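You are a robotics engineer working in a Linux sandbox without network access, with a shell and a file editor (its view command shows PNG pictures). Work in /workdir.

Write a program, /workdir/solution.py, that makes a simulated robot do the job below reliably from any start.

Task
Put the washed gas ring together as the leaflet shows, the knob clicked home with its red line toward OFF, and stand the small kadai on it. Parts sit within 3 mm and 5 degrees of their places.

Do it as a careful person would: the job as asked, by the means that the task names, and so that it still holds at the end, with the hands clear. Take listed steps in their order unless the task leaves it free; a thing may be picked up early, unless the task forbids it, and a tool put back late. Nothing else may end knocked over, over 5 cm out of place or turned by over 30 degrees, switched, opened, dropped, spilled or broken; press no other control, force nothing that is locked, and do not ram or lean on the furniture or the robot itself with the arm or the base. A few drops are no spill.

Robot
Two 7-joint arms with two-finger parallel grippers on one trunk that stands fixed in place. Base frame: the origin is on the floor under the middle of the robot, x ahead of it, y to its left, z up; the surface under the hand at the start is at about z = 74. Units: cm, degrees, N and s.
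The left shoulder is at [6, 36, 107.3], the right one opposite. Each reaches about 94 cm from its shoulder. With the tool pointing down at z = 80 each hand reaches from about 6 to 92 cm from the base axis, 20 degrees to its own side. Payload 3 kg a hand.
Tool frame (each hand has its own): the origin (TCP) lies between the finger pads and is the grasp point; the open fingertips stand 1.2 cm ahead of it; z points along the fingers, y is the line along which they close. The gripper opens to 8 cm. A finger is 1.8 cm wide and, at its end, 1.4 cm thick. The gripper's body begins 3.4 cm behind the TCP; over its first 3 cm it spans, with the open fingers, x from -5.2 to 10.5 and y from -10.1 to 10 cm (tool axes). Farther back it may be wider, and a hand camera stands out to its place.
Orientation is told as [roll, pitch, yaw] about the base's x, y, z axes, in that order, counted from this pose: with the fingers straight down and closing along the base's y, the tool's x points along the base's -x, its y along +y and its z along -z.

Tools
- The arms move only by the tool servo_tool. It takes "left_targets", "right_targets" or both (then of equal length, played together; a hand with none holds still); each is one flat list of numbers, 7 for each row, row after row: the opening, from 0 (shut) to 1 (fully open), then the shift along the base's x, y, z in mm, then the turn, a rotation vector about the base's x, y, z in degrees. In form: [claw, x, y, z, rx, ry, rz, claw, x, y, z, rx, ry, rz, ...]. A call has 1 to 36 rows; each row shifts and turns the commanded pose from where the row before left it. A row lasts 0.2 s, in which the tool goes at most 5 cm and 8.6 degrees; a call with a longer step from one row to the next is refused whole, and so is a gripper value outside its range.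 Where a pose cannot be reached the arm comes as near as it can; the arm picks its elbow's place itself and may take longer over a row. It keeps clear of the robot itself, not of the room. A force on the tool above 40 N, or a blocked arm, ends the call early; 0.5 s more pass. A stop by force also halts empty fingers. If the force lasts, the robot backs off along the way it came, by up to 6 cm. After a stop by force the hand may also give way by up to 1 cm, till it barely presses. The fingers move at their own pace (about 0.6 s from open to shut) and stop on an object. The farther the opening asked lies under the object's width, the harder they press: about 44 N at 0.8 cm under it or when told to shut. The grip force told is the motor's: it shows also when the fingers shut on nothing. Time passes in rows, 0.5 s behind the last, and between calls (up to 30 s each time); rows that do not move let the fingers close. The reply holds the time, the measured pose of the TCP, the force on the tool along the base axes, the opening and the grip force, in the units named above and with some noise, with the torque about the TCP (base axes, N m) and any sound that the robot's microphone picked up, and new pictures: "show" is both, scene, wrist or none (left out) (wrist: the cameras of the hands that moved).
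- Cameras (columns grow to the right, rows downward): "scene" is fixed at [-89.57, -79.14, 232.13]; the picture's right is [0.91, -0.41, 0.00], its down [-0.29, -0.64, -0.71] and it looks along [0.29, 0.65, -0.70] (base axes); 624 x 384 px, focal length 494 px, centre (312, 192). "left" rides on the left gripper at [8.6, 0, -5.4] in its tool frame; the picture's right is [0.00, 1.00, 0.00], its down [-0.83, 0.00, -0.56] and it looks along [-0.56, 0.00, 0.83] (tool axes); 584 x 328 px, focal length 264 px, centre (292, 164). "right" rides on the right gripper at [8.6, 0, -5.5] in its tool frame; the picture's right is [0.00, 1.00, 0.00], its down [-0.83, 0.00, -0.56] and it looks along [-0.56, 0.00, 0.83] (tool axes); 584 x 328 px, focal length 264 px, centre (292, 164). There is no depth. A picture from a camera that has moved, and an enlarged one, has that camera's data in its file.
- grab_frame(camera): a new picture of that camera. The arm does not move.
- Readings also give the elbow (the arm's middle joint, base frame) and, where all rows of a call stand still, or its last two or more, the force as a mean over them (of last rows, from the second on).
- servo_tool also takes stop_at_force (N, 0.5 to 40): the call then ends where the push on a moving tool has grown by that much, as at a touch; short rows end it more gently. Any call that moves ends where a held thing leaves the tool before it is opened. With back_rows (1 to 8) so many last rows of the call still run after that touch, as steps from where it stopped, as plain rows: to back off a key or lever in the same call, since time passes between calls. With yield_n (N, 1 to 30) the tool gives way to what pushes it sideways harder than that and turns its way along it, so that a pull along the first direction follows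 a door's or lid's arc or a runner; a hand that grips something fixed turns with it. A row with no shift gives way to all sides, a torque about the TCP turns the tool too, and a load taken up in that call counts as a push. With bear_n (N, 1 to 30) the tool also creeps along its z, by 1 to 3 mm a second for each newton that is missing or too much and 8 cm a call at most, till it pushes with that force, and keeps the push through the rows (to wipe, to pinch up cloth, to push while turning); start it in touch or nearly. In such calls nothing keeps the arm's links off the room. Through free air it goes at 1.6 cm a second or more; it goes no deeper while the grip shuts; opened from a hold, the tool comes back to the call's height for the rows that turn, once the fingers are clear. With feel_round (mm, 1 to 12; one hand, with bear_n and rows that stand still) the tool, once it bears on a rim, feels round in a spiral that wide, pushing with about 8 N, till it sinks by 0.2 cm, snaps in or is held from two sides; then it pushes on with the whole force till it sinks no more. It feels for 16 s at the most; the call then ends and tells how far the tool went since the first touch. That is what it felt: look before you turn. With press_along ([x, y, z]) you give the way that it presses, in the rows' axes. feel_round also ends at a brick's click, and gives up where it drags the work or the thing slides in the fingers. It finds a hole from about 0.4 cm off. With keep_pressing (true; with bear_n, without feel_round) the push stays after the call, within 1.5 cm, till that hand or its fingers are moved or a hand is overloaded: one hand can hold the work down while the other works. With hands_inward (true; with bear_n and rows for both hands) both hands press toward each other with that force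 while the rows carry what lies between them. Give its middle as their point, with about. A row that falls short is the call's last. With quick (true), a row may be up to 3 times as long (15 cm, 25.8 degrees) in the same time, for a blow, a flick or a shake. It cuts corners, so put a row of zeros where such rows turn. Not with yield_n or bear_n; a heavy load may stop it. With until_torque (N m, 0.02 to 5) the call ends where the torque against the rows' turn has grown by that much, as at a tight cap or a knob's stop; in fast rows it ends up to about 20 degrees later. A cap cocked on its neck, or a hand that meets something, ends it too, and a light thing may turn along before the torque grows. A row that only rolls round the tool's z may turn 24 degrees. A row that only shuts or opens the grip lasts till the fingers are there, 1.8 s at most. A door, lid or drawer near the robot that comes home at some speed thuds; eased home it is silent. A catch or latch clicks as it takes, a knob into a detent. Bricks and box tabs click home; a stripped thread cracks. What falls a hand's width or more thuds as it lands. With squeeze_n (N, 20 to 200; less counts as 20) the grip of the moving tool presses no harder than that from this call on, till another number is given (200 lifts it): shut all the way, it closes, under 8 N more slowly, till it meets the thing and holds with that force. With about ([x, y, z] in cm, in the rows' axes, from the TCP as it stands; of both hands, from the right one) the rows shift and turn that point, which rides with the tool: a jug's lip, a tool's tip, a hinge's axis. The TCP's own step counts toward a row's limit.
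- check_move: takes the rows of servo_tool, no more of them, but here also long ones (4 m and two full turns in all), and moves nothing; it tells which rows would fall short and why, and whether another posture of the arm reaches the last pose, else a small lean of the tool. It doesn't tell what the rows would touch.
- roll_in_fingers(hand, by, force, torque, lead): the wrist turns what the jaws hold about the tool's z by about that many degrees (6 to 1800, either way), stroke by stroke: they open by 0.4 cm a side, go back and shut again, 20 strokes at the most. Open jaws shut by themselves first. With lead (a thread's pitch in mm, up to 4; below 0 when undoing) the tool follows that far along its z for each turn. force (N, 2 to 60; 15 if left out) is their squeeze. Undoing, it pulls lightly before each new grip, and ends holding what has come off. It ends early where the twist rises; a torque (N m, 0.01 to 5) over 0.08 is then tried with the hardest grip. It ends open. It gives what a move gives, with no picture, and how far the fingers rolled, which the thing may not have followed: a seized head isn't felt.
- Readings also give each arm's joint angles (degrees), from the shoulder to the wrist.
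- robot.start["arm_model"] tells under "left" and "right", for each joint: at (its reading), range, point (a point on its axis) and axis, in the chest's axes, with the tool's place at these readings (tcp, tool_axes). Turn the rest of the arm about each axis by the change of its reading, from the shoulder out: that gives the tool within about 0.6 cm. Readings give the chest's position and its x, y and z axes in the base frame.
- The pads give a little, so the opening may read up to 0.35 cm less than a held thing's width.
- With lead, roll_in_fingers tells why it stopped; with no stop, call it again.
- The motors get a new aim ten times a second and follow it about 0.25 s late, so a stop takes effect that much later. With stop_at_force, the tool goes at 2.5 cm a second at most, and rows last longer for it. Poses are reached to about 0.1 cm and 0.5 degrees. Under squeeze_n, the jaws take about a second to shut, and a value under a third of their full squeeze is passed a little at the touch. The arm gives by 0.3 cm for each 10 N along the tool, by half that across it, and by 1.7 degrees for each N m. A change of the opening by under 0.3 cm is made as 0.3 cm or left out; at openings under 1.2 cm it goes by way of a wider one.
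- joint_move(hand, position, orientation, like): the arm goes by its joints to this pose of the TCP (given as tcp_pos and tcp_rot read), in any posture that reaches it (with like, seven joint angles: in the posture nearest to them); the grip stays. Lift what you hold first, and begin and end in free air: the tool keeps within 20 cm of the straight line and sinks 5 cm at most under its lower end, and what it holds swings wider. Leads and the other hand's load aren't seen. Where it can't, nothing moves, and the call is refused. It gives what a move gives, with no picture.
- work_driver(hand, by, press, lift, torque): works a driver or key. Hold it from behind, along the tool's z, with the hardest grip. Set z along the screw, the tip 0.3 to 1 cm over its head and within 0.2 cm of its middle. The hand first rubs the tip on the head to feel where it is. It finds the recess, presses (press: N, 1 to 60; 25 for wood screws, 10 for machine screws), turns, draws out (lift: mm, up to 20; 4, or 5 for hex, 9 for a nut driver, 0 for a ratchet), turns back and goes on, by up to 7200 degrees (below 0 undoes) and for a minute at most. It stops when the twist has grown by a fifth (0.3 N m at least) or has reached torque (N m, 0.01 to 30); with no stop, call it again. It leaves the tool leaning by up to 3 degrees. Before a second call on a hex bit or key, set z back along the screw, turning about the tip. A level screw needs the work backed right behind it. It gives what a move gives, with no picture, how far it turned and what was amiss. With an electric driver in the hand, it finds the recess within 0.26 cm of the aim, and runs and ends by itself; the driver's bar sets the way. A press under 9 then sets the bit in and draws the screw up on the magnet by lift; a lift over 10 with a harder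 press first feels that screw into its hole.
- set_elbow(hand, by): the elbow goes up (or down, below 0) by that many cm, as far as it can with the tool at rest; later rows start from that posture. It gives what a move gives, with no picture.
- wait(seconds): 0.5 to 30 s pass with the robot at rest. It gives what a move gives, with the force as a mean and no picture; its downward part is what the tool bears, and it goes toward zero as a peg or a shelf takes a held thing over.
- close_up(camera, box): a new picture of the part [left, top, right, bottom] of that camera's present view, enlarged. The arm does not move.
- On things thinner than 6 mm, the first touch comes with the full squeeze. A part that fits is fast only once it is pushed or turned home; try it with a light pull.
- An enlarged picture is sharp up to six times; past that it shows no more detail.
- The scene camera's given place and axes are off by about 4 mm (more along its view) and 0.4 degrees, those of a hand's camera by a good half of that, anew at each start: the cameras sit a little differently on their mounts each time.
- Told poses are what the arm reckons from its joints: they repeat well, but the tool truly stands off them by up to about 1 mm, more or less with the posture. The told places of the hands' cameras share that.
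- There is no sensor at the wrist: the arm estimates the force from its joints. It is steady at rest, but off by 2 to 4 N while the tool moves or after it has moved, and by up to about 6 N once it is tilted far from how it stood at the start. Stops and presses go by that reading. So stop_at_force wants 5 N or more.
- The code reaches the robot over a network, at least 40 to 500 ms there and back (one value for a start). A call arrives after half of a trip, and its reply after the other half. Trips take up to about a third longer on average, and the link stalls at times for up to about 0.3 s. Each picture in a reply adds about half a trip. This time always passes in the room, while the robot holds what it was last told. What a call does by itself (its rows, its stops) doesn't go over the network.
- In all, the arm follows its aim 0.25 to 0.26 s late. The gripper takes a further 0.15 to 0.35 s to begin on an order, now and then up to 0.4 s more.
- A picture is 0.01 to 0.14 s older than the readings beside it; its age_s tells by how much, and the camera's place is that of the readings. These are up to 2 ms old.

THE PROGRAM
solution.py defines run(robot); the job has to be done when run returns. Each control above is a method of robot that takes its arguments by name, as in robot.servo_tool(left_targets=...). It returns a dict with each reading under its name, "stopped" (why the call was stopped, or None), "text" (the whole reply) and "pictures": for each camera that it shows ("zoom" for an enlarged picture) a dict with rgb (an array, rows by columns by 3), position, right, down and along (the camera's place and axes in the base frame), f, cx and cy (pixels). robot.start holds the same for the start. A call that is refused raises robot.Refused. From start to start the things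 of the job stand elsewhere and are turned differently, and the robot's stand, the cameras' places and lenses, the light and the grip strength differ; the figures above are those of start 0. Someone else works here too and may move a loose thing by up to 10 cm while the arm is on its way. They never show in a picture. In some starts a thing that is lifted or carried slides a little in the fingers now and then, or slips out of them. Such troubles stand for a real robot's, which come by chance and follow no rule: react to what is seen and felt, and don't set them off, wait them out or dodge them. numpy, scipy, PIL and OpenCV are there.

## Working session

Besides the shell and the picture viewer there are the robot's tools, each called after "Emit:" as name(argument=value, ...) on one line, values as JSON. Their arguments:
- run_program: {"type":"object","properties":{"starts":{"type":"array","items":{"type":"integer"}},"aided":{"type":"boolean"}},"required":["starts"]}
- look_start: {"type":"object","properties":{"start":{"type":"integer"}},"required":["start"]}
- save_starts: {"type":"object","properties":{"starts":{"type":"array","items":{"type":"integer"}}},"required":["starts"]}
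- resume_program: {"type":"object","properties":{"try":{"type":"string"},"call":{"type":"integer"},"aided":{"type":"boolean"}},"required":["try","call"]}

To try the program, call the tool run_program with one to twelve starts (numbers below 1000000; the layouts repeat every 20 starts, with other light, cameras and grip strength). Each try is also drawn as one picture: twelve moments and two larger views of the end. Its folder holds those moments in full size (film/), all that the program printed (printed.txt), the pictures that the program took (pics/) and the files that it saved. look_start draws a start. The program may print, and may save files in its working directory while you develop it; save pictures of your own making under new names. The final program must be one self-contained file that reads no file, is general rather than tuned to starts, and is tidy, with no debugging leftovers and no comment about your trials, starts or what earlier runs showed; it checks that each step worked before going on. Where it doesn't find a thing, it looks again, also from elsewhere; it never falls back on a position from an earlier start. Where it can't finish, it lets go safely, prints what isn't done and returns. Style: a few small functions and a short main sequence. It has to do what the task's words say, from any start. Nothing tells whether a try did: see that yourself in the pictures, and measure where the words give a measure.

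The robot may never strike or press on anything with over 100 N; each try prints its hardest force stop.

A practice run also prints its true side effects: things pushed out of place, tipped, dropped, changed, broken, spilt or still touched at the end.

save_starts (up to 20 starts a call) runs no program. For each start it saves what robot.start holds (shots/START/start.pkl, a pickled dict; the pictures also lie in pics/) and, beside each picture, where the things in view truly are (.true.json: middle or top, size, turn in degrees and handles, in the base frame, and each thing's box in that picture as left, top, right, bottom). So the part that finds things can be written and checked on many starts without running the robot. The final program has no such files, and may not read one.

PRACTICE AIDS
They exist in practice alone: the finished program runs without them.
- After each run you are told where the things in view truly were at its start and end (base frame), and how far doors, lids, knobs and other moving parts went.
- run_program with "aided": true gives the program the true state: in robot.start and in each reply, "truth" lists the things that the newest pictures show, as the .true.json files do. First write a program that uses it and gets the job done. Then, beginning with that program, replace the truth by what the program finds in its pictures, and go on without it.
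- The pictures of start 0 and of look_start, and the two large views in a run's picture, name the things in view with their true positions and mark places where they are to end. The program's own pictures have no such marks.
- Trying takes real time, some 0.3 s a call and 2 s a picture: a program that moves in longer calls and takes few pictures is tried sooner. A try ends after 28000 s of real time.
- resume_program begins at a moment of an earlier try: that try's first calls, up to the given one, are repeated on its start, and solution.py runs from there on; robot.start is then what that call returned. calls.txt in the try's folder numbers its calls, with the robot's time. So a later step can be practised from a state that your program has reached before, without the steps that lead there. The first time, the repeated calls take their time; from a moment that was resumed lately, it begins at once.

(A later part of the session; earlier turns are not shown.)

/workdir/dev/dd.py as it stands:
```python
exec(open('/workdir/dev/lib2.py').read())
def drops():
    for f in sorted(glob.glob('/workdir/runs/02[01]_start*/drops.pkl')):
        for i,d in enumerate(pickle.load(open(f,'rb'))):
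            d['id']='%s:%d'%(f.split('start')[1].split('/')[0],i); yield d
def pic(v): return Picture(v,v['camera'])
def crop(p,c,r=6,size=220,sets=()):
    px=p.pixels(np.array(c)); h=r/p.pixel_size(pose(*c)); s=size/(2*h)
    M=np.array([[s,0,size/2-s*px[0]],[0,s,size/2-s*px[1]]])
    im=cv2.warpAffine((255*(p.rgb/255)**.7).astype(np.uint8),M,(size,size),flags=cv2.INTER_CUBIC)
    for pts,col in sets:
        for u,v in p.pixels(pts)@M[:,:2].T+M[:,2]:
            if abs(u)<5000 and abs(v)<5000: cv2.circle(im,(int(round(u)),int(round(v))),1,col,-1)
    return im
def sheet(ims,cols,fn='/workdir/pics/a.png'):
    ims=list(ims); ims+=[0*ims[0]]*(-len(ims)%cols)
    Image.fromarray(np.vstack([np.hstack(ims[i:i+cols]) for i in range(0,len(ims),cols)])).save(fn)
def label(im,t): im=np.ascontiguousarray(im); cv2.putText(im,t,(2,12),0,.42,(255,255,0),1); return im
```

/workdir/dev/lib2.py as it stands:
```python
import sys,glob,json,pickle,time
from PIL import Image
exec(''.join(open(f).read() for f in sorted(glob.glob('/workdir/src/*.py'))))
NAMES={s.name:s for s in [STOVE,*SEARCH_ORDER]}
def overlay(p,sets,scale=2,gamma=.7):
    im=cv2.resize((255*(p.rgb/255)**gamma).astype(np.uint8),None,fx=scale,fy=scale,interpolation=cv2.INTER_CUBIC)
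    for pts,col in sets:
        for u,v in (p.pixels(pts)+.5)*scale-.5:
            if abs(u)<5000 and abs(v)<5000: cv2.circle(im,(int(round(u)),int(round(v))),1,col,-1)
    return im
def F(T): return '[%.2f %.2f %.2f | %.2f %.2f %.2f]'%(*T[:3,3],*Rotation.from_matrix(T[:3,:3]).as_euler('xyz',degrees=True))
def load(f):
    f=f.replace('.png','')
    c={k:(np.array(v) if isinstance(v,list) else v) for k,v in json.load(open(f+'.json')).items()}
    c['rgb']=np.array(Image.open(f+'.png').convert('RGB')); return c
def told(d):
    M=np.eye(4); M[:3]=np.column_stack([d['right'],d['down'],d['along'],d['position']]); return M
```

```bash
cd /workdir && cat dev/dd2.py | head -50; ls runs/024_start22 | head -80 | tr '\n' ' '; echo; grep -nE "SETBACK|SET UP|HANDED|EXAMINE|thud|grip |SEATED" runs/024_start25/printed.txt | cut -c1-170
```

```text
exec(open('/workdir/dev/dd.py').read())
def pic(v): return Picture(v,v['camera'],[(fingers(v['width']),v['hand'])])
HEIGHT={'burner base':2.2,'flame ring':1.3,'burner top':1.45,'knob':2.44,'drip tray':1.1,'pot rest':6,'kadai':6.1}
def table_of(d):
    t=Table(); t.trays=d['trays']
    for st in STEPS:
        if st.part.name in d['fitted']: t.stove.attach(st.part,st.seat)
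    t.places[t.stove]=d['places']['stove']
    for n,r in d['all'].items():
        if n in ('stove',d['name']) or n in d['fitted']: continue
        c=r['centre']; s=NAMES[n]
        t.places[s]=pose(c[0],c[1],c[2]-HEIGHT[n]/2,yaw=r['yaw']+90+{'pot rest':45,'knob':90}.get(n,0))
    return t
calls.txt ex.pkl film film.png o001_drip_tray.jpg o002_drip_tray.jpg o003_drip_tray.jpg o004_drip_tray.jpg o005_stove.jpg o006_drip_tray.jpg o007_drip_tray.jpg o008_burner_base.jpg o009_burner_base.jpg o010_burner_base.jpg o011_burner_base.jpg o012_ex_burner_base.jpg o013_ex_burner_base.jpg o014_ex_burner_base.jpg o015_burner_base.jpg o016_burner_base.jpg o017_burner_base.jpg o018_burner_base.jpg o019_stove.jpg o020_burner_base.jpg o021_burner_base.jpg o022_flame_ring.jpg o023_flame_ring.jpg o024_flame_ring.jpg o025_ex_flame_ring.jpg o026_ex_flame_ring.jpg o027_ex_flame_ring.jpg o028_flame_ring.jpg o029_flame_ring.jpg o030_flame_ring.jpg o031_flame_ring.jpg o032_stove.jpg o033_flame_ring.jpg o034_flame_ring.jpg o035_burner_top.jpg o036_burner_top.jpg o037_burner_top.jpg o038_ex_burner_top.jpg o039_ex_burner_top.jpg o040_ex_burner_top.jpg o041_ex_burner_top.jpg o042_ex_burner_top.jpg o043_ex_burner_top.jpg o044_ex_burner_top.jpg o045_ex_burner_top.jpg o046_ex_burner_top.jpg o047_ex_burner_top.jpg o048_ex_burner_top.jpg o049_ex_burner_top.jpg o050_ex_burner_top.jpg o051_ex_burner_top.jpg o052_ex_burner_top.jpg o053_ex_burner_top.jpg o054_ex_burner_top.jpg o055_ex_burner_top.jpg o056_ex_burner_top.jpg o057_ex_burner_top.jpg o058_ex_burner_top.jpg o059_ex_burner_top.jpg o060_ex_burner_top.jpg o061_ex_burner_top.jpg o062_ex_burner_top.jpg o063_ex_burner_top.jpg o064_ex_burner_top.jpg pics printed.txt solution.py 
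10:  13.5 #6 grip drip tray left [38.69 68.09 76.10 | 0.0 0.0 -0.0] seat [45.50 28.43 80.00 | 0.0 -0.0 2.0] clear 1.3
19:  48.2 #34 SEATED drip tray [-0.02 0.06 -0.06 | 0.0 0.0 -0.0] TRUE [ 0.01 -0.11  0.  ] yaw 0 tilt 0
20:  48.2 #35 grip burner base left [41.70 4.09 76.10 | 0.0 0.0 -50.0] seat [45.66 28.31 81.18 | -0.0 0.0 1.4] clear 1.1
23:  55.6 #41 SETBACK the burner base has been moved [41.95, 4.08, 79.58]
27:  99.3 #60 EXAMINE burner base ['o010'] score 0.57 (array([47.3,  7.2, 75.4]), 'tilt 0') true [47.2, 7.2, 75.5] tilt 0 age 0
28:  99.3 #61 grip burner base left [47.25 7.21 76.31 | 0.3 0.1 -126.5] seat [45.57 28.37 81.20 | 0.0 0.0 -148.0] clear 0.2
30: 105.9 #66 grip burner base left [47.26 7.20 76.35 | 0.0 0.0 -119.6] seat [45.57 28.37 81.20 | 0.0 0.0 -148.0] clear 0.2
37: 116.2 #75 SETBACK something is in the way at the burner base [47.34, 7.16, 77.56]
41: 161.6 #94 EXAMINE burner base ['o016'] score 0.55 (array([47.3,  7.2, 75.3]), 'tilt 1') true [47.2, 7.2, 75.5] tilt 0 age 0
42: 161.6 #95 grip burner base left [47.27 7.20 76.28 | 0.5 0.2 -135.7] seat [45.44 28.40 81.20 | -0.0 -0.0 91.9] clear 0.1
49: 176.1 #105 SETBACK something is in the way at the burner base [47.26, 7.09, 77.27]
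53: 222.5 #124 EXAMINE burner base ['o021'] score 0.54 (array([47.3,  7.2, 75.4]), 'tilt 0') true [47.2, 7.2, 75.5] tilt 0 age 0
54: 234.7 #126 SETBACK no hand reaches both the burner base and its place [33.99, 55.95, 110.02]
57: 267.8 #140 EXAMINE burner base ['o024'] score 0.55 (array([47.2,  7.2, 75.4]), 'tilt 0') true [47.2, 7.2, 75.5] tilt 0 age 0
58: 280.0 #142 SETBACK no hand reaches both the burner base and its place [34.09, 55.94, 110.02]
61: 312.8 #156 EXAMINE burner base ['o027'] score 0.55 (array([47.2,  7.2, 75.3]), 'tilt 0') true [47.2, 7.2, 75.5] tilt 0 age 0
62: 312.8 #157 grip burner base left [47.25 7.20 76.29 | 0.1 -0.1 -39.4] seat [45.59 28.77 81.20 | 0.0 -0.0 -57.6] clear 0.1
67: 336.6 #171 SETBACK INJECTED DROP burner base [45.81, 26.02, 90.57]
71: 378.4 #190 EXAMINE burner base ['o033'] score 0.56 (array([46.9,  8.1, 75.5]), 'tilt 180') true [46.8, 8.1, 75.5] tilt 180 age 0
72: 378.4 #191 grip burner base left [46.86 8.09 76.73 | 0.2 0.0 -43.1] seat [46.86 8.09 76.53 | 179.8 -0.1 116.9] clear 0.2
80: 435.6 #216 HANDED OVER burner base
83: 461.4 #224 SET UPRIGHT burner base true [47.3, 7.3, 75.5] tilt 0 age 6
84: 461.4 #224 SETBACK no hand reaches both the burner base and its place [34.02, -56.04, 109.92]
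87: 494.7 #238 EXAMINE burner base ['o040'] score 0.55 (array([47.3,  7.3, 75.4]), 'tilt 0') true [47.3, 7.3, 75.5] tilt 0 age 0
88: 506.8 #240 SETBACK no hand reaches both the burner base and its place [34.14, 55.99, 110.01]
91: 539.5 #254 EXAMINE burner base ['o043'] score 0.53 (array([47.3,  7.3, 75.3]), 'tilt 0') true [47.3, 7.3, 75.5] tilt 0 age 0
92: 551.8 #256 SETBACK no hand reaches both the burner base and its place [34.01, 55.96, 109.93]
95: 584.9 #270 EXAMINE burner base ['o046'] score 0.53 (array([47.3,  7.3, 75.4]), 'tilt 0') true [47.3, 7.3, 75.5] tilt 0 age 0
96: 584.9 #271 grip burner base left [47.26 7.29 76.01 | 0.2 -0.0 -40.6] seat [45.49 28.37 81.20 | 0.0 0.0 -118.1] clear 0.0
107: 622.0 #299 SEATED burner base [0.01 -0.10 -0.09 | -0.0 0.0 -0.0] TRUE [-0.09 -0.    0.  ] yaw 0 tilt 0
108: 622.0 #300 grip flame ring left [33.62 7.37 75.90 | -0.0 0.0 -140.0] seat [45.68 28.40 82.78 | 0.0 0.0 32.0] clear 0.6
113: 644.2 #314 SETBACK INJECTED DROP flame ring [45.67, 28.27, 92.26]
116: 686.9 #333 EXAMINE flame ring ['o059'] score 0.49 (array([42.1, 20. , 81.3]), 'tilt 165') true [42.1, 20.0, 81.4] tilt 165 age 0
117: 698.7 #336 grip flame ring right [41.96 19.78 82.18 | -2.1 -14.6 75.9] seat [41.99 19.85 81.89 | -166.0 -4.5 -4.9] clear 0.9
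125: 754.2 #361 HANDED OVER flame ring
128: 777.6 #369 SET UPRIGHT flame ring true [38.8, 68.0, 75.0] tilt 0 age 3
129: 777.6 #370 grip flame ring left [38.83 68.00 75.90 | 0.0 0.0 -0.0] seat [45.61 28.62 82.80 | 0.0 -0.0 2.0] clear 1.8
140: 811.9 #398 SEATED flame ring [0.00 0.02 -0.05 | -0.0 0.0 -0.0] TRUE [-0.09 -0.    0.  ] yaw 0 tilt 0
141: 811.9 #399 grip burner top left [40.59 -4.47 76.10 | 0.0 -0.0 -20.0] seat [45.57 28.46 83.48 | -0.0 0.0 2.0] clear 0.9
147: 832.5 #413    ! servo_tool  thud
148: 832.5 #413 SETBACK INJECTED DROP burner top [44.16, 17.56, 91.38]
151: 874.8 #432 EXAMINE burner top ['o076'] score 0.61 (array([42.9,  8.2, 75.2]), 'tilt 0') true [42.9, 8.1, 75.1] tilt 0 age 0
152: 874.8 #433 grip burner top left [42.90 8.15 76.00 | -0.4 0.2 -62.2] seat [45.61 28.60 83.50 | 0.0 -0.0 2.1] clear 0.7
163: 911.9 #461 SEATED burner top [-0.03 0.10 -0.00 | -0.0 -0.0 0.0] TRUE [-0.08  0.1   0.  ] yaw 0 tilt 0
164: 911.9 #462 grip pot rest left [50.86 63.65 79.80 | -0.0 0.0 -45.5] seat [45.58 28.54 79.99 | 0.0 0.0 47.3] clear 2.0
174: 945.0 #489 SEATED pot rest [0.05 -0.02 -0.13 | -0.0 -0.0 -0.1] TRUE [0.15 0.12 0.  ] yaw -0 tilt 0
175: 950.5 #492 grip knob right [39.42 -12.94 76.65 | -0.0 0.0 31.5] seat [33.38 20.59 80.28 | 0.0 -0.0 92.4] clear 0.1
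177: 963.3 #499 grip knob left [39.75 -12.98 76.32 | 0.0 -0.0 -86.6] seat [33.38 20.59 80.28 | 0.0 -0.0 92.4] clear 0.4
182: 985.6 #513    ! servo_tool  thud
183: 985.6 #513 SETBACK INJECTED DROP knob [37.32, 0.27, 89.9]
187:1026.6 #532 EXAMINE knob ['o097'] score 0.66 (array([38.9, -9.4, 74.5]), 'tilt 0') true [38.9, -9.4, 75.6] tilt 0 age 0
188:1026.6 #533 grip knob right [38.90 -9.36 76.20 | -0.4 -0.1 16.5] seat [33.45 20.71 80.30 | 0.0 0.0 92.6] clear 1.4
207:1073.4 #571 SEATED knob [0.04 0.00 -0.02 | 0.0 -0.0 -0.6] TRUE [-0.06  0.07  0.  ] yaw 0 tilt 0
208:1073.4 #572 grip kadai right [46.64 -2.50 77.90 | -19.0 0.0 99.8] seat [45.49 28.58 85.99 | -0.0 0.0 3.1] clear 2.0
212:1077.3 #576 grip kadai right [49.66 -6.49 77.77 | -19.0 0.0 104.4] seat [45.49 28.58 85.99 | -0.0 0.0 3.1] clear 2.0
222:1111.0 #603 SEATED kadai [-0.06 -0.07 0.05 | 0.0 0.0 0.5] TRUE [-0.09 -0.    0.  ] yaw 0 tilt 0
```

```bash
cd /workdir && cat > dev/exs.py <<'E'
import sys,pickle,numpy as np
from PIL import Image
rows=[]
for a in sys.argv[1:]:
    d,i=a.split(':'); e=pickle.load(open(f'/workdir/runs/{d}/ex.pkl','rb'))[int(i)]
    print(d,i,e['name'],e['truth']['centre'],e['truth']['tilt'],e['t'])
    rows.append(np.hstack([(255*(p['rgb']/255)**.7).astype(np.uint8) for p in e['pictures']]))
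Image.fromarray(np.vstack(rows)).save('/workdir/dev/exs.png')
E
python3 - <<'E'
import pickle
for d in ['024_start22','024_start25','024_start26']:
    for i,e in enumerate(pickle.load(open(f'/workdir/runs/{d}/ex.pkl','rb'))):
        print(d,i,e['name'],e['truth']['centre'],e['truth']['tilt'],round(e['t']))
E
```

```text
024_start22 0 burner base [66.5, 14.1, 81.8] 12 136
024_start22 1 flame ring [64.8, 11.9, 81.5] 18 249
024_start22 2 burner top [65.5, -0.4, 75.3] 5 360
024_start22 3 burner top [65.5, -0.4, 75.3] 5 407
024_start22 4 burner top [65.5, -0.4, 75.3] 5 454
024_start22 5 burner top [65.5, -0.4, 75.3] 5 502
024_start22 6 burner top [65.5, -0.4, 75.3] 5 548
024_start22 7 burner top [65.5, -0.4, 75.3] 5 595
024_start22 8 burner top [65.5, -0.4, 75.3] 5 641
024_start22 9 burner top [65.5, -0.4, 75.3] 5 688
024_start22 10 burner top [65.5, -0.4, 75.3] 5 735
024_start25 0 burner base [47.2, 7.2, 75.5] 0 99
024_start25 1 burner base [47.2, 7.2, 75.5] 0 162
024_start25 2 burner base [47.2, 7.2, 75.5] 0 222
024_start25 3 burner base [47.2, 7.2, 75.5] 0 268
024_start25 4 burner base [47.2, 7.2, 75.5] 0 313
024_start25 5 burner base [46.8, 8.1, 75.5] 180 378
024_start25 6 burner base [47.3, 7.3, 75.5] 0 495
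024_start25 7 burner base [47.3, 7.3, 75.5] 0 540
024_start25 8 burner base [47.3, 7.3, 75.5] 0 585
024_start25 9 flame ring [42.1, 20.0, 81.4] 165 687
024_start25 10 burner top [42.9, 8.1, 75.1] 0 875
024_start25 11 knob [38.9, -9.4, 75.6] 0 1027
024_start26 0 drip tray [41.3, 21.4, 80.6] 0 88
024_start26 1 burner base [46.2, 7.1, 81.8] 12 222
024_start26 2 flame ring [41.2, -2.1, 75.6] 159 345
024_start26 3 flame ring [41.2, -2.1, 75.6] 159 391
024_start26 4 flame ring [41.2, -2.1, 75.6] 159 437
024_start26 5 flame ring [41.2, -2.1, 75.6] 159 483
024_start26 6 flame ring [41.2, -2.1, 75.6] 159 530
024_start26 7 flame ring [41.2, -2.1, 75.6] 159 576
024_start26 8 flame ring [41.2, -2.1, 75.6] 159 623
024_start26 9 flame ring [41.2, -2.1, 75.6] 159 668
024_start26 10 flame ring [41.2, -2.1, 75.6] 159 714
```

```bash
cd /workdir && python3 dev/exs.py 024_start22:2 024_start25:0 024_start26:2; sed -n 20,62p runs/024_start25/printed.txt | cut -c1-170
```

```text
024_start22 2 burner top [65.5, -0.4, 75.3] 5 360.3
024_start25 0 burner base [47.2, 7.2, 75.5] 0 99.3
024_start26 2 flame ring [41.2, -2.1, 75.6] 159 345.0
  48.2 #35 grip burner base left [41.70 4.09 76.10 | 0.0 0.0 -50.0] seat [45.66 28.31 81.18 | -0.0 0.0 1.4] clear 1.1
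  53.7 #39    see l o008 burner base score 0.55 vis 0.80 [41.87 4.05 74.33 | 0.0 -0.0 2.3]  err [-0.03  0.05 -0.07] yaw 0.0 truetilt 0
  55.6 #41    NOT FOUND burner base 0.04 o009
  55.6 #41 SETBACK the burner base has been moved [41.95, 4.08, 79.58]
the burner base has been moved
  57.4 #42    open 7.8 w 7.8 F [1.3 1.2 1.6]
  74.5 #50 spots burner base [[47.2, 7.2, 75.5], [41.6, 19.2, 82.6], [50.3, 19.5, 82.6], [43.4, 18.0, 82.6]] true [47.2, 7.2, 75.5] tilt 0 age 0
  99.3 #60 EXAMINE burner base ['o010'] score 0.57 (array([47.3,  7.2, 75.4]), 'tilt 0') true [47.2, 7.2, 75.5] tilt 0 age 0
  99.3 #61 grip burner base left [47.25 7.21 76.31 | 0.3 0.1 -126.5] seat [45.57 28.37 81.20 | 0.0 0.0 -148.0] clear 0.2
 105.9 #65    see l o013 burner base score 0.56 vis 0.80 [47.26 7.20 74.35 | 0.0 0.0 -169.6]  err [ 0.06 -0.   -0.05] yaw 0.0 truetilt 0
 105.9 #66 grip burner base left [47.26 7.20 76.35 | 0.0 0.0 -119.6] seat [45.57 28.37 81.20 | 0.0 0.0 -148.0] clear 0.2
 108.1 #69    see l o014 burner base score 0.57 vis 0.80 [47.25 7.21 74.35 | 0.0 0.0 -168.7]  err [ 0.05  0.01 -0.05] yaw 0.0 truetilt 0
 110.1 #72    see l o015 burner base score 0.58 vis 0.73 [47.26 7.20 74.33 | 0.0 0.0 -168.7]  err [ 0.06 -0.   -0.07] yaw 0.0 truetilt 0
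 113.7 #73    ! servo_tool stopped in row 12 (left hand): the force on the tool changed by as much as was asked; the  None
 115.0 #74    ! servo_tool stopped in row 3 (left hand): the force on the tool changed by as much as was asked; the c None
 116.2 #75    ! servo_tool stopped in row 3 (left hand): the force on the tool changed by as much as was asked; the c None
 116.2 #75    feel off [ 0.09 -0.04  1.23] F [0.3 0.9 3.7]
 116.2 #75 SETBACK something is in the way at the burner base [47.34, 7.16, 77.56]
something is in the way at the burner base
 117.6 #76    open 7.79 w 7.77 F [ 0.6 -0.3  2.7]
 135.9 #84 spots burner base [[47.0, 7.2, 75.5], [41.7, 19.2, 82.6], [50.1, 19.5, 82.6], [40.0, 20.4, 82.6]] true [47.2, 7.2, 75.5] tilt 0 age 0
 161.6 #94 EXAMINE burner base ['o016'] score 0.55 (array([47.3,  7.2, 75.3]), 'tilt 1') true [47.2, 7.2, 75.5] tilt 0 age 0
 161.6 #95 grip burner base left [47.27 7.20 76.28 | 0.5 0.2 -135.7] seat [45.44 28.40 81.20 | -0.0 -0.0 91.9] clear 0.1
 167.7 #99    see l o019 burner base score 0.58 vis 0.79 [47.23 7.20 74.34 | -0.0 -0.0 51.8]  err [ 0.03 -0.   -0.06] yaw 0.0 truetilt 0
 169.7 #102    see l o020 burner base score 0.60 vis 0.74 [47.23 7.19 74.30 | -0.0 -0.0 51.8]  err [ 0.03 -0.01 -0.1 ] yaw 0.0 truetilt 0
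 173.5 #103    ! servo_tool stopped in row 13 (left hand): the force on the tool changed by as much as was asked; the  None
 174.8 #104    ! servo_tool stopped in row 3 (left hand): the force on the tool changed by as much as was asked; the c None
 176.1 #105    ! servo_tool stopped in row 4 (left hand): the force on the tool changed by as much as was asked; the c None
 176.1 #105    feel off [ 0.03 -0.1   0.97] F [-1.4  0.4  7. ]
 176.1 #105 SETBACK something is in the way at the burner base [47.26, 7.09, 77.27]
something is in the way at the burner base
 177.8 #106    open 7.77 w 7.77 F [-0.4 -0.6  5. ]
 196.5 #114 spots burner base [[47.1, 7.3, 75.6], [65.4, -1.7, 76.6], [41.9, 18.9, 82.6], [50.6, -0.2, 77.1]] true [47.2, 7.2, 75.5] tilt 0 age 0
 222.5 #124 EXAMINE burner base ['o021'] score 0.54 (array([47.3,  7.2, 75.4]), 'tilt 0') true [47.2, 7.2, 75.5] tilt 0 age 0
 234.7 #126 SETBACK no hand reaches both the burner base and its place [33.99, 55.95, 110.02]
no hand reaches both the burner base and its place
 241.6 #130 spots burner base [[47.1, 7.2, 75.6], [65.7, -2.1, 76.6], [50.6, -0.3, 77.1], [51.9, 1.6, 77.0]] true [47.2, 7.2, 75.5] tilt 0 age 0
 267.8 #140 EXAMINE burner base ['o024'] score 0.55 (array([47.2,  7.2, 75.4]), 'tilt 0') true [47.2, 7.2, 75.5] tilt 0 age 0
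 280.0 #142 SETBACK no hand reaches both the burner base and its place [34.09, 55.94, 110.02]
no hand reaches both the burner base and its place
 286.9 #146 spots burner base [[47.2, 7.1, 75.6], [41.4, 19.3, 82.6], [65.5, -1.9, 76.6], [50.7, -0.2, 77.1]] true [47.2, 7.2, 75.5] tilt 0 age 0
 312.8 #156 EXAMINE burner base ['o027'] score 0.55 (array([47.2,  7.2, 75.3]), 'tilt 0') true [47.2, 7.2, 75.5] tilt 0 age 0
 312.8 #157 grip burner base left [47.25 7.20 76.29 | 0.1 -0.1 -39.4] seat [45.59 28.77 81.20 | 0.0 -0.0 -57.6] clear 0.1
```

View /workdir/dev/exs.png

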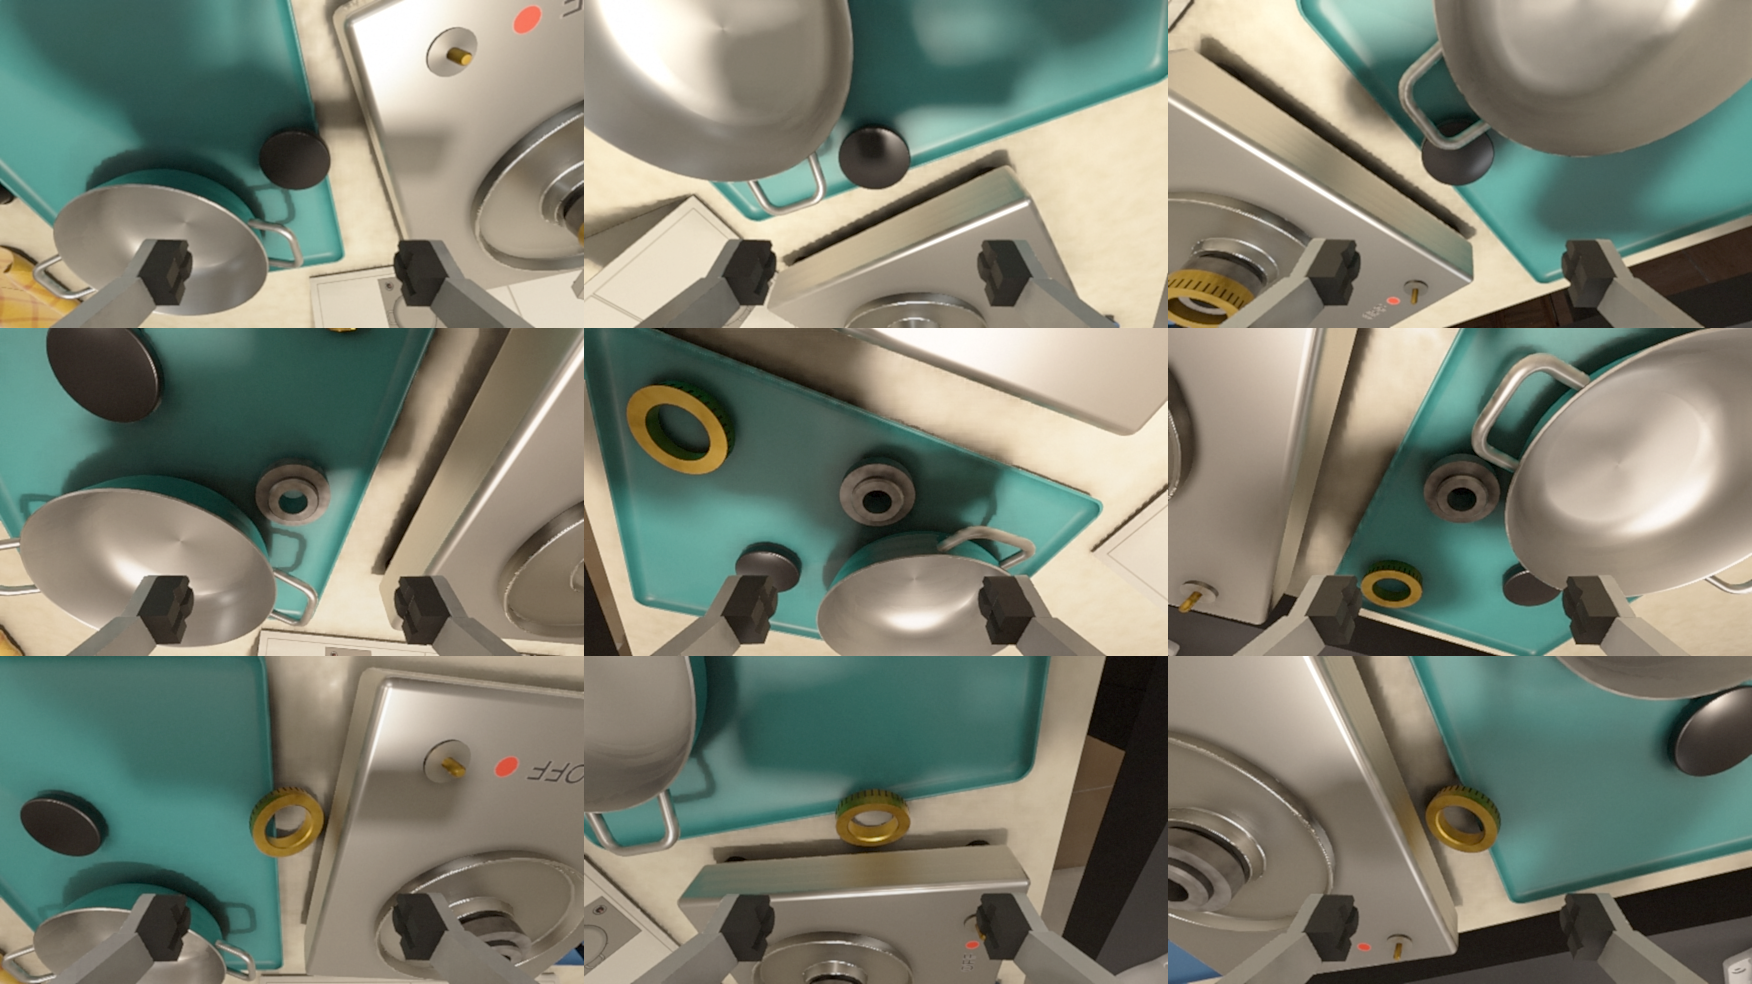

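```bash
cd /workdir && ls runs | sed 's/_start.*//' | sort | uniq -c | tr '\n' ' '; echo; for d in runs/01[3-9]_* runs/02*; do x=$(grep -E "SETBACK|      search" $d/printed.txt | grep -vE "INJECT|no hand|DELIB" | cut -c8-75 | head -4 | tr '\n' ';'); [ -n "$x" ] && echo "$(basename $d) $x"; done | cut -c1-260
```

```text
      1 002       1 003       1 004       4 005       1 006       1 007       1 008      10 009       1 010       1 011       4 012       1 013       4 014       2 015       6 016       6 017       1 018      10 019       1 020      12 021       1 022       1 023       4 024 
014_start0 #52 SETBACK the burner base is not seen in the hand;
014_start2 #51 SETBACK the part has slipped out of the fingers;#72 SETBACK the left hand did not arrive: stopped in row 7 (left han;#73 SETBACK the part has slipped out of the fingers;
014_start3 #218 SETBACK the knob does not go onto its seat;#287 SETBACK the knob does not go onto its seat;#387 SETBACK the knob does not go onto its seat;
014_start4 #176 SETBACK the fingers did not close on the knob;#304 SETBACK the right hand did not arrive: out of reach;#329       search left kadai 0.31 [45.67 12.35 79.98 | -0.0 -0.0 143;#329 SETBACK the kadai is not where it was;
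015_start1 #48       search right kadai 0.77 [55.38 -9.39 74.35 | -0.0 0.1 1.0];#64 SETBACK the kadai is not seen in the hand;#88       search left kadai 0.82 [55.06 -9.59 74.42 | -0.0 -0.0 178.;#108       search right kadai 0.78 [55.10 -9.77 74.40 | -0.0 -0.0
015_start3 #23       search right kadai 0.81 [59.45 -19.51 74.32 | 0.0 -0.1 176;#41       search right kadai 0.80 [59.42 -19.43 74.33 | -0.0 -0.1 17;#59       search right kadai 0.80 [59.34 -19.32 74.34 | 0.0 -0.0 175;#77       search right kadai 0.81 [59.18 -
016_start2 #49 SETBACK the part has slipped out of the fingers [56.52, -3.12, 8;#132 SETBACK the part has slipped out of the fingers [66.6, 11.14, 9;#184 SETBACK the part has slipped out of the fingers [66.5, 52.5, 91;
016_start3 #139 SETBACK the part has slipped out of the fingers [56.11, 56.11, ;#270 SETBACK the knob does not go onto its seat [42.22, 6.85, 86.3];#299 SETBACK the fingers did not close on the knob [42.18, 6.62, 82.;#360 SETBACK the knob does not go onto its 
016_start5 #167 SETBACK the fingers did not close on the knob [39.72, -13.02, 7;
016_start6 #218 SETBACK the kadai has been moved [47.05, -12.11, 81.51];#244       search right pot rest 0.23 [55.80 0.24 80.03 | 0.0 -0.0 8;#244 SETBACK the pot rest is not where it was [55.71, 5.9, 94.91];#273       search right pot rest 0.23 [55.89 0.19 80.
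017_start3 #109 SETBACK the part has slipped out of the fingers [46.0, -21.65, ;#303 SETBACK the kadai has been moved [47.54, 15.36, 93.0];
017_start4 #235 SETBACK the kadai has been moved [40.59, 16.72, 93.2];#260       search left kadai 0.42 [46.75 10.70 80.00 | 0.0 0.0 -15.6;#260 SETBACK the kadai is not where it was [64.37, 17.82, 97.64];#284       search left kadai 0.42 [46.77 10.68 80.00 | 0
017_start6 #51 SETBACK the part has slipped out of the fingers [45.53, 4.9, 89.;#72 SETBACK the burner base has been moved [46.29, 12.75, 86.28];#96 SETBACK the part has slipped out of the fingers [46.37, 12.98, 8;#109       search right burner base 0.20 [43.9
017_start7 #213 SETBACK the knob does not go onto its seat [55.56, 2.57, 86.12];#285 SETBACK the knob does not go onto its seat [55.51, 2.56, 86.4];#356 SETBACK the knob does not go onto its seat [55.53, 2.63, 86.47];#455 SETBACK the kadai has been moved [60.0
017_start8 #229 SETBACK the kadai has been moved [45.47, 18.81, 93.19];#254       search left kadai 0.52 [63.71 21.55 74.00 | 0.0 0.0 -27.0;#258       search left kadai 0.33 [60.06 10.99 80.00 | 0.0 -0.0 17.9;#258 SETBACK the kadai is not where it was [70.22, 
019_start10 #39       search left burner base 0.21 [52.26 -9.45 74.40 | 0.0 -0.0;#39 SETBACK the burner base is not where it was [51.83, -8.95, 84.12;
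019_start12 #14 SETBACK the drip tray has been moved [42.53, 59.81, 79.55];#21       search left burner base 0.18 [47.54 -11.39 74.40 | 0.0 0.0;#21 SETBACK the burner base is not where it was [47.51, -10.6, 84.15;
020_start13 #88 SETBACK something is in the way at the burner base [55.71, 24.46;
021_start1 #218 SETBACK something is in the way at the burner top [47.8, 6.93, ;
021_start10 #81 SETBACK something is in the way at the burner base [54.08, 11.35;
021_start16 #20 SETBACK the part has slipped out of the fingers [40.54, 46.04, 8;#134 SETBACK the knob has been moved [37.51, -19.38, 79.79];
021_start17 #82 SETBACK something is in the way at the flame ring [33.56, -6.64,;
021_start5 #183 SETBACK the knob has been moved [39.72, -13.06, 79.81];
022_start21 #280       search stove 0.31 [62.48 21.85 80.00 | -0.0 -0.0 -177.9];#280 SETBACK the stove is not where it was [45.07, 21.53, 93.42];#335       search knob 0.67 [42.53 -21.09 74.40 | -0.0 -0.0 170.0];#399 SETBACK the left hand did not arrive: stopp
024_start24 #395 SETBACK the right hand did not arrive: out of reach [30.62, -29;#409 SETBACK the right hand did not arrive: out of reach [30.69, -29;#423 SETBACK the right hand did not arrive: out of reach [30.6, -28.;#437 SETBACK the right hand did not arriv
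024_start25 #41 SETBACK the burner base has been moved [41.95, 4.08, 79.58];#75 SETBACK something is in the way at the burner base [47.34, 7.16,;#105 SETBACK something is in the way at the burner base [47.26, 7.09;#574       search kadai 0.63 [57.18 -4.62 74.3
```

```bash
cd /workdir && for d in runs/019_* runs/020_* runs/021_*; do echo "$(basename $d): $(grep -cE 'SEATED' $d/printed.txt) $(grep -E 'SETBACK|NOT FOUND|held' $d/printed.txt | grep -vE 'DELIB' | cut -c8-90 | head -6 | tr '\n' ';')"; done | cut -c1-420; ls runs/021_start1; tail -5 runs/021_start1/calls.txt | cut -c1-200
```

```text
019_start0: 1 
019_start1: 1 
019_start10: 1 #39    NOT FOUND burner base 0.32 o008;#39 SETBACK the burner base is not where it was [51.83, -8.95, 84.12];
019_start11: 0 
019_start12: 0 #14    NOT FOUND drip tray 0.14 o002;#14 SETBACK the drip tray has been moved [42.53, 59.81, 79.55];#21    NOT FOUND burner base 0.27 o003;#21 SETBACK the burner base is not where it was [47.51, -10.6, 84.15];
019_start4: 0 
019_start5: 0 
019_start7: 0 
019_start8: 1 
019_start9: 1 
020_start13: 1 #88 SETBACK something is in the way at the burner base [55.71, 24.46, 82.81];#173    held [-0.12 -0.00 -2.16 | 0.1 0.2 -22.1] was [0.00 0.00 -1.95 | 0.0 0.0 -22;
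021_start0: 7 #396    held [0.21 6.24 -5.79 | -16.2 9.5 31.2] was [-0.00 6.27 -5.86 | -16.0 10.4 ;#400    held [0.09 6.27 -5.76 | -15.8 9.8 31.9] was [0.21 6.24 -5.79 | -16.2 9.5 31;
021_start1: 3 #218 SETBACK something is in the way at the burner top [47.8, 6.93, 82.28];
021_start10: 1 #81 SETBACK something is in the way at the burner base [54.08, 11.35, 82.29];#164    held [-0.00 0.00 -2.11 | 0.2 0.3 -157.3] was [-0.00 -0.00 -1.95 | 0.0 0.0 -;
021_start11: 0 #88    held [-0.06 0.00 -1.39 | 0.0 0.0 -20.3] was [0.00 0.00 -1.50 | 0.0 0.0 -20.0;
021_start14: 1 #22    held [0.11 0.01 -1.75 | -1.6 -2.8 19.8] was [-0.01 -0.00 -1.63 | -0.3 -0.1 1;#26    held [0.02 -0.01 -1.65 | -0.7 -0.8 19.8] was [0.11 0.01 -1.75 | -1.6 -2.8 19;#81    held [0.14 0.00 -1.54 | -0.5 -0.1 -19.8] was [0.00 0.00 -1.50 | 0.0 0.0 -20.;
021_start15: 4 #152    held [-0.04 0.00 -1.65 | 0.1 0.2 -0.0] was [0.00 0.00 -1.50 | 0.0 0.0 0.0] ;#280    held [-0.07 -0.00 -1.83 | -0.8 -1.2 22.8] was [0.00 0.00 -1.95 | 0.0 0.0 22;
021_start16: 0 #20    ! servo_tool stopped in row 7 (left hand): the held thing left the tool; the;#20 SETBACK the part has slipped out of the fingers [40.54, 46.04, 86.5];#134    NOT FOUND knob 0.04 o014;#134 SETBACK the knob has been moved [37.51, -19.38, 79.79];
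021_start17: 1 #82 SETBACK something is in the way at the flame ring [33.56, -6.64, 76.55];
021_start18: 2 
021_start19: 0 
021_start5: 1 #183    NOT FOUND knob 0.06 o021;#183 SETBACK the knob has been moved [39.72, -13.06, 79.81];
021_start8: 2 
calls.txt
drops.pkl
film
film.png
o001_drip_tray.jpg
o002_drip_tray.jpg
o003_drip_tray.jpg
o004_drip_tray.jpg
o005_stove.jpg
o006_drip_tray.jpg
o007_drip_tray.jpg
o008_burner_base.jpg
o009_burner_base.jpg
o010_burner_base.jpg
o011_burner_base.jpg
o012_burner_base.jpg
o013_burner_base.jpg
o014_burner_base.jpg
o015_burner_base.jpg
o016_burner_base.jpg
o017_stove.jpg
o018_burner_base.jpg
o019_burner_base.jpg
o020_flame_ring.jpg
o021_flame_ring.jpg
o022_flame_ring.jpg
o023_flame_ring.jpg
o024_flame_ring.jpg
o025_flame_ring.jpg
o026_flame_ring.jpg
o027_flame_ring.jpg
o028_stove.jpg
o029_flame_ring.jpg
o030_flame_ring.jpg
o031_burner_top.jpg
o032_burner_top.jpg
o033_burner_top.jpg
o034_burner_top.jpg
o035_burner_top.jpg
o036_knob.jpg
o037_knob.jpg
o038_knob.jpg
pics
printed.txt
solution.py
253 384.4 s grab_frame
254 386.0 s servo_tool
255 389.8 s servo_tool
256 391.4 s servo_tool
257 391.5 s grab_frame
```

View /workdir/runs/024_start25/film.png

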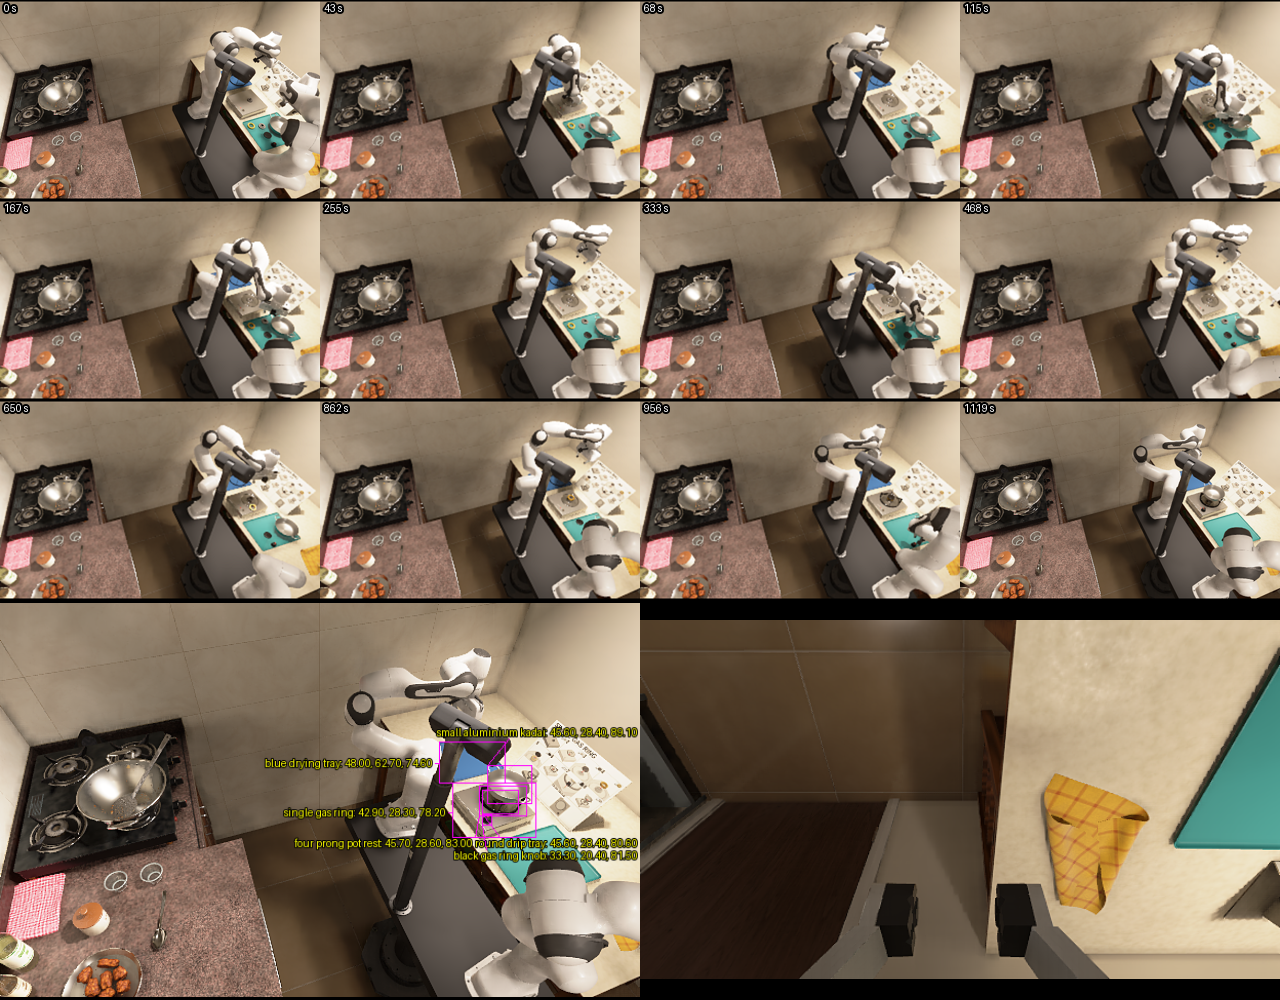

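```bash
cd /workdir && cat dev/dd.py; ls shots | tr '\n' ' '; ls shots/0 shots/0/pics; python3 -c "
import json
for t in json.load(open('shots/0/pics/000_scene.true.json'))['things'] if isinstance(json.load(open('shots/0/pics/000_scene.true.json')),dict) else json.load(open('shots/0/pics/000_scene.true.json')): print(t)
" | cut -c1-260
```

```text
exec(open('/workdir/dev/lib2.py').read())
def drops():
    for f in sorted(glob.glob('/workdir/runs/02[01]_start*/drops.pkl')):
        for i,d in enumerate(pickle.load(open(f,'rb'))):
            d['id']='%s:%d'%(f.split('start')[1].split('/')[0],i); yield d
def pic(v): return Picture(v,v['camera'])
def crop(p,c,r=6,size=220,sets=()):
    px=p.pixels(np.array(c)); h=r/p.pixel_size(pose(*c)); s=size/(2*h)
    M=np.array([[s,0,size/2-s*px[0]],[0,s,size/2-s*px[1]]])
    im=cv2.warpAffine((255*(p.rgb/255)**.7).astype(np.uint8),M,(size,size),flags=cv2.INTER_CUBIC)
    for pts,col in sets:
        for u,v in p.pixels(pts)@M[:,:2].T+M[:,2]:
            if abs(u)<5000 and abs(v)<5000: cv2.circle(im,(int(round(u)),int(round(v))),1,col,-1)
    return im
def sheet(ims,cols,fn='/workdir/pics/a.png'):
    ims=list(ims); ims+=[0*ims[0]]*(-len(ims)%cols)
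    Image.fromarray(np.vstack([np.hstack(ims[i:i+cols]) for i in range(0,len(ims),cols)])).save(fn)
def label(im,t): im=np.ascontiguousarray(im); cv2.putText(im,t,(2,12),0,.42,(255,255,0),1); return im
0 1 10 11 12 13 14 15 16 17 18 19 2 3 4 5 6 7 8 9 shots/0:
pics
start.pkl

shots/0/pics:
000_left.json
000_left.png
000_left.true.json
000_right.json
000_right.png
000_right.true.json
000_scene.json
000_scene.png
000_scene.true.json
{'name': 'single gas ring', 'centre': [50.4, 29.3, 78.2], 'size': [23.6, 26.6, 8.4], 'yaw': -90.0, 'tilt': 0, 'foot_top_z': [74.0, 82.4], 'box': [457, 163, 541, 221]}
{'name': 'round drip tray', 'centre': [37.3, 66.0, 75.0], 'size': [15.2, 15.2, 1.2], 'yaw': -90.0, 'tilt': 0, 'foot_top_z': [74.4, 75.5], 'box': [423, 143, 432, 152]}
{'name': 'grey burner base', 'centre': [41.3, 7.5, 75.5], 'size': [5.4, 5.4, 2.2], 'yaw': -90.0, 'tilt': 0, 'foot_top_z': [74.4, 76.6], 'box': [507, 229, 521, 241]}
{'name': 'brass flame ring', 'centre': [34.3, 1.5, 75.0], 'size': [5.8, 5.8, 1.3], 'yaw': -90.0, 'tilt': 0, 'foot_top_z': [74.4, 75.7], 'box': [502, 245, 518, 258]}
{'name': 'black burner top', 'centre': [41.4, -4.5, 75.1], 'size': [5.9, 5.9, 1.4], 'yaw': -90.0, 'tilt': 0, 'foot_top_z': [74.4, 75.8], 'box': [526, 250, 542, 262]}
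{'name': 'four prong pot rest', 'centre': [54.1, 57.2, 77.4], 'size': [17.0, 17.0, 6.0], 'yaw': -90.0, 'tilt': 0, 'foot_top_z': [74.4, 80.4], 'box': [447, 142, 487, 168]}
{'name': 'small aluminium kadai', 'centre': [54.9, -1.2, 77.5], 'size': [23.7, 17.4, 6.1], 'yaw': -90.0, 'tilt': 0, 'foot_top_z': [74.4, 80.5], 'box': [534, 211, 570, 252]}
{'name': 'teal drying tray', 'centre': [46.9, -1.3, 74.6], 'size': [28.0, 36.0, 1.3], 'yaw': -90.0, 'tilt': 0, 'foot_top_z': [74.0, 75.3], 'box': [483, 210, 557, 275]}
{'name': 'yellow napkin', 'centre': [66.1, -30.9, 74.6], 'corners': [[54.4, -25.2, 74.5], [48.4, -40.4, 74.2], [82.0, -32.5, 74.9], [85.5, -24.3, 74.9]], 'top_z': 76.7, 'own_corners': [[58.7, -30.8, 74.1], [48.4, -40.4, 74.2], [67.1, -24.7, 74.2], [85.5, -24.3
```

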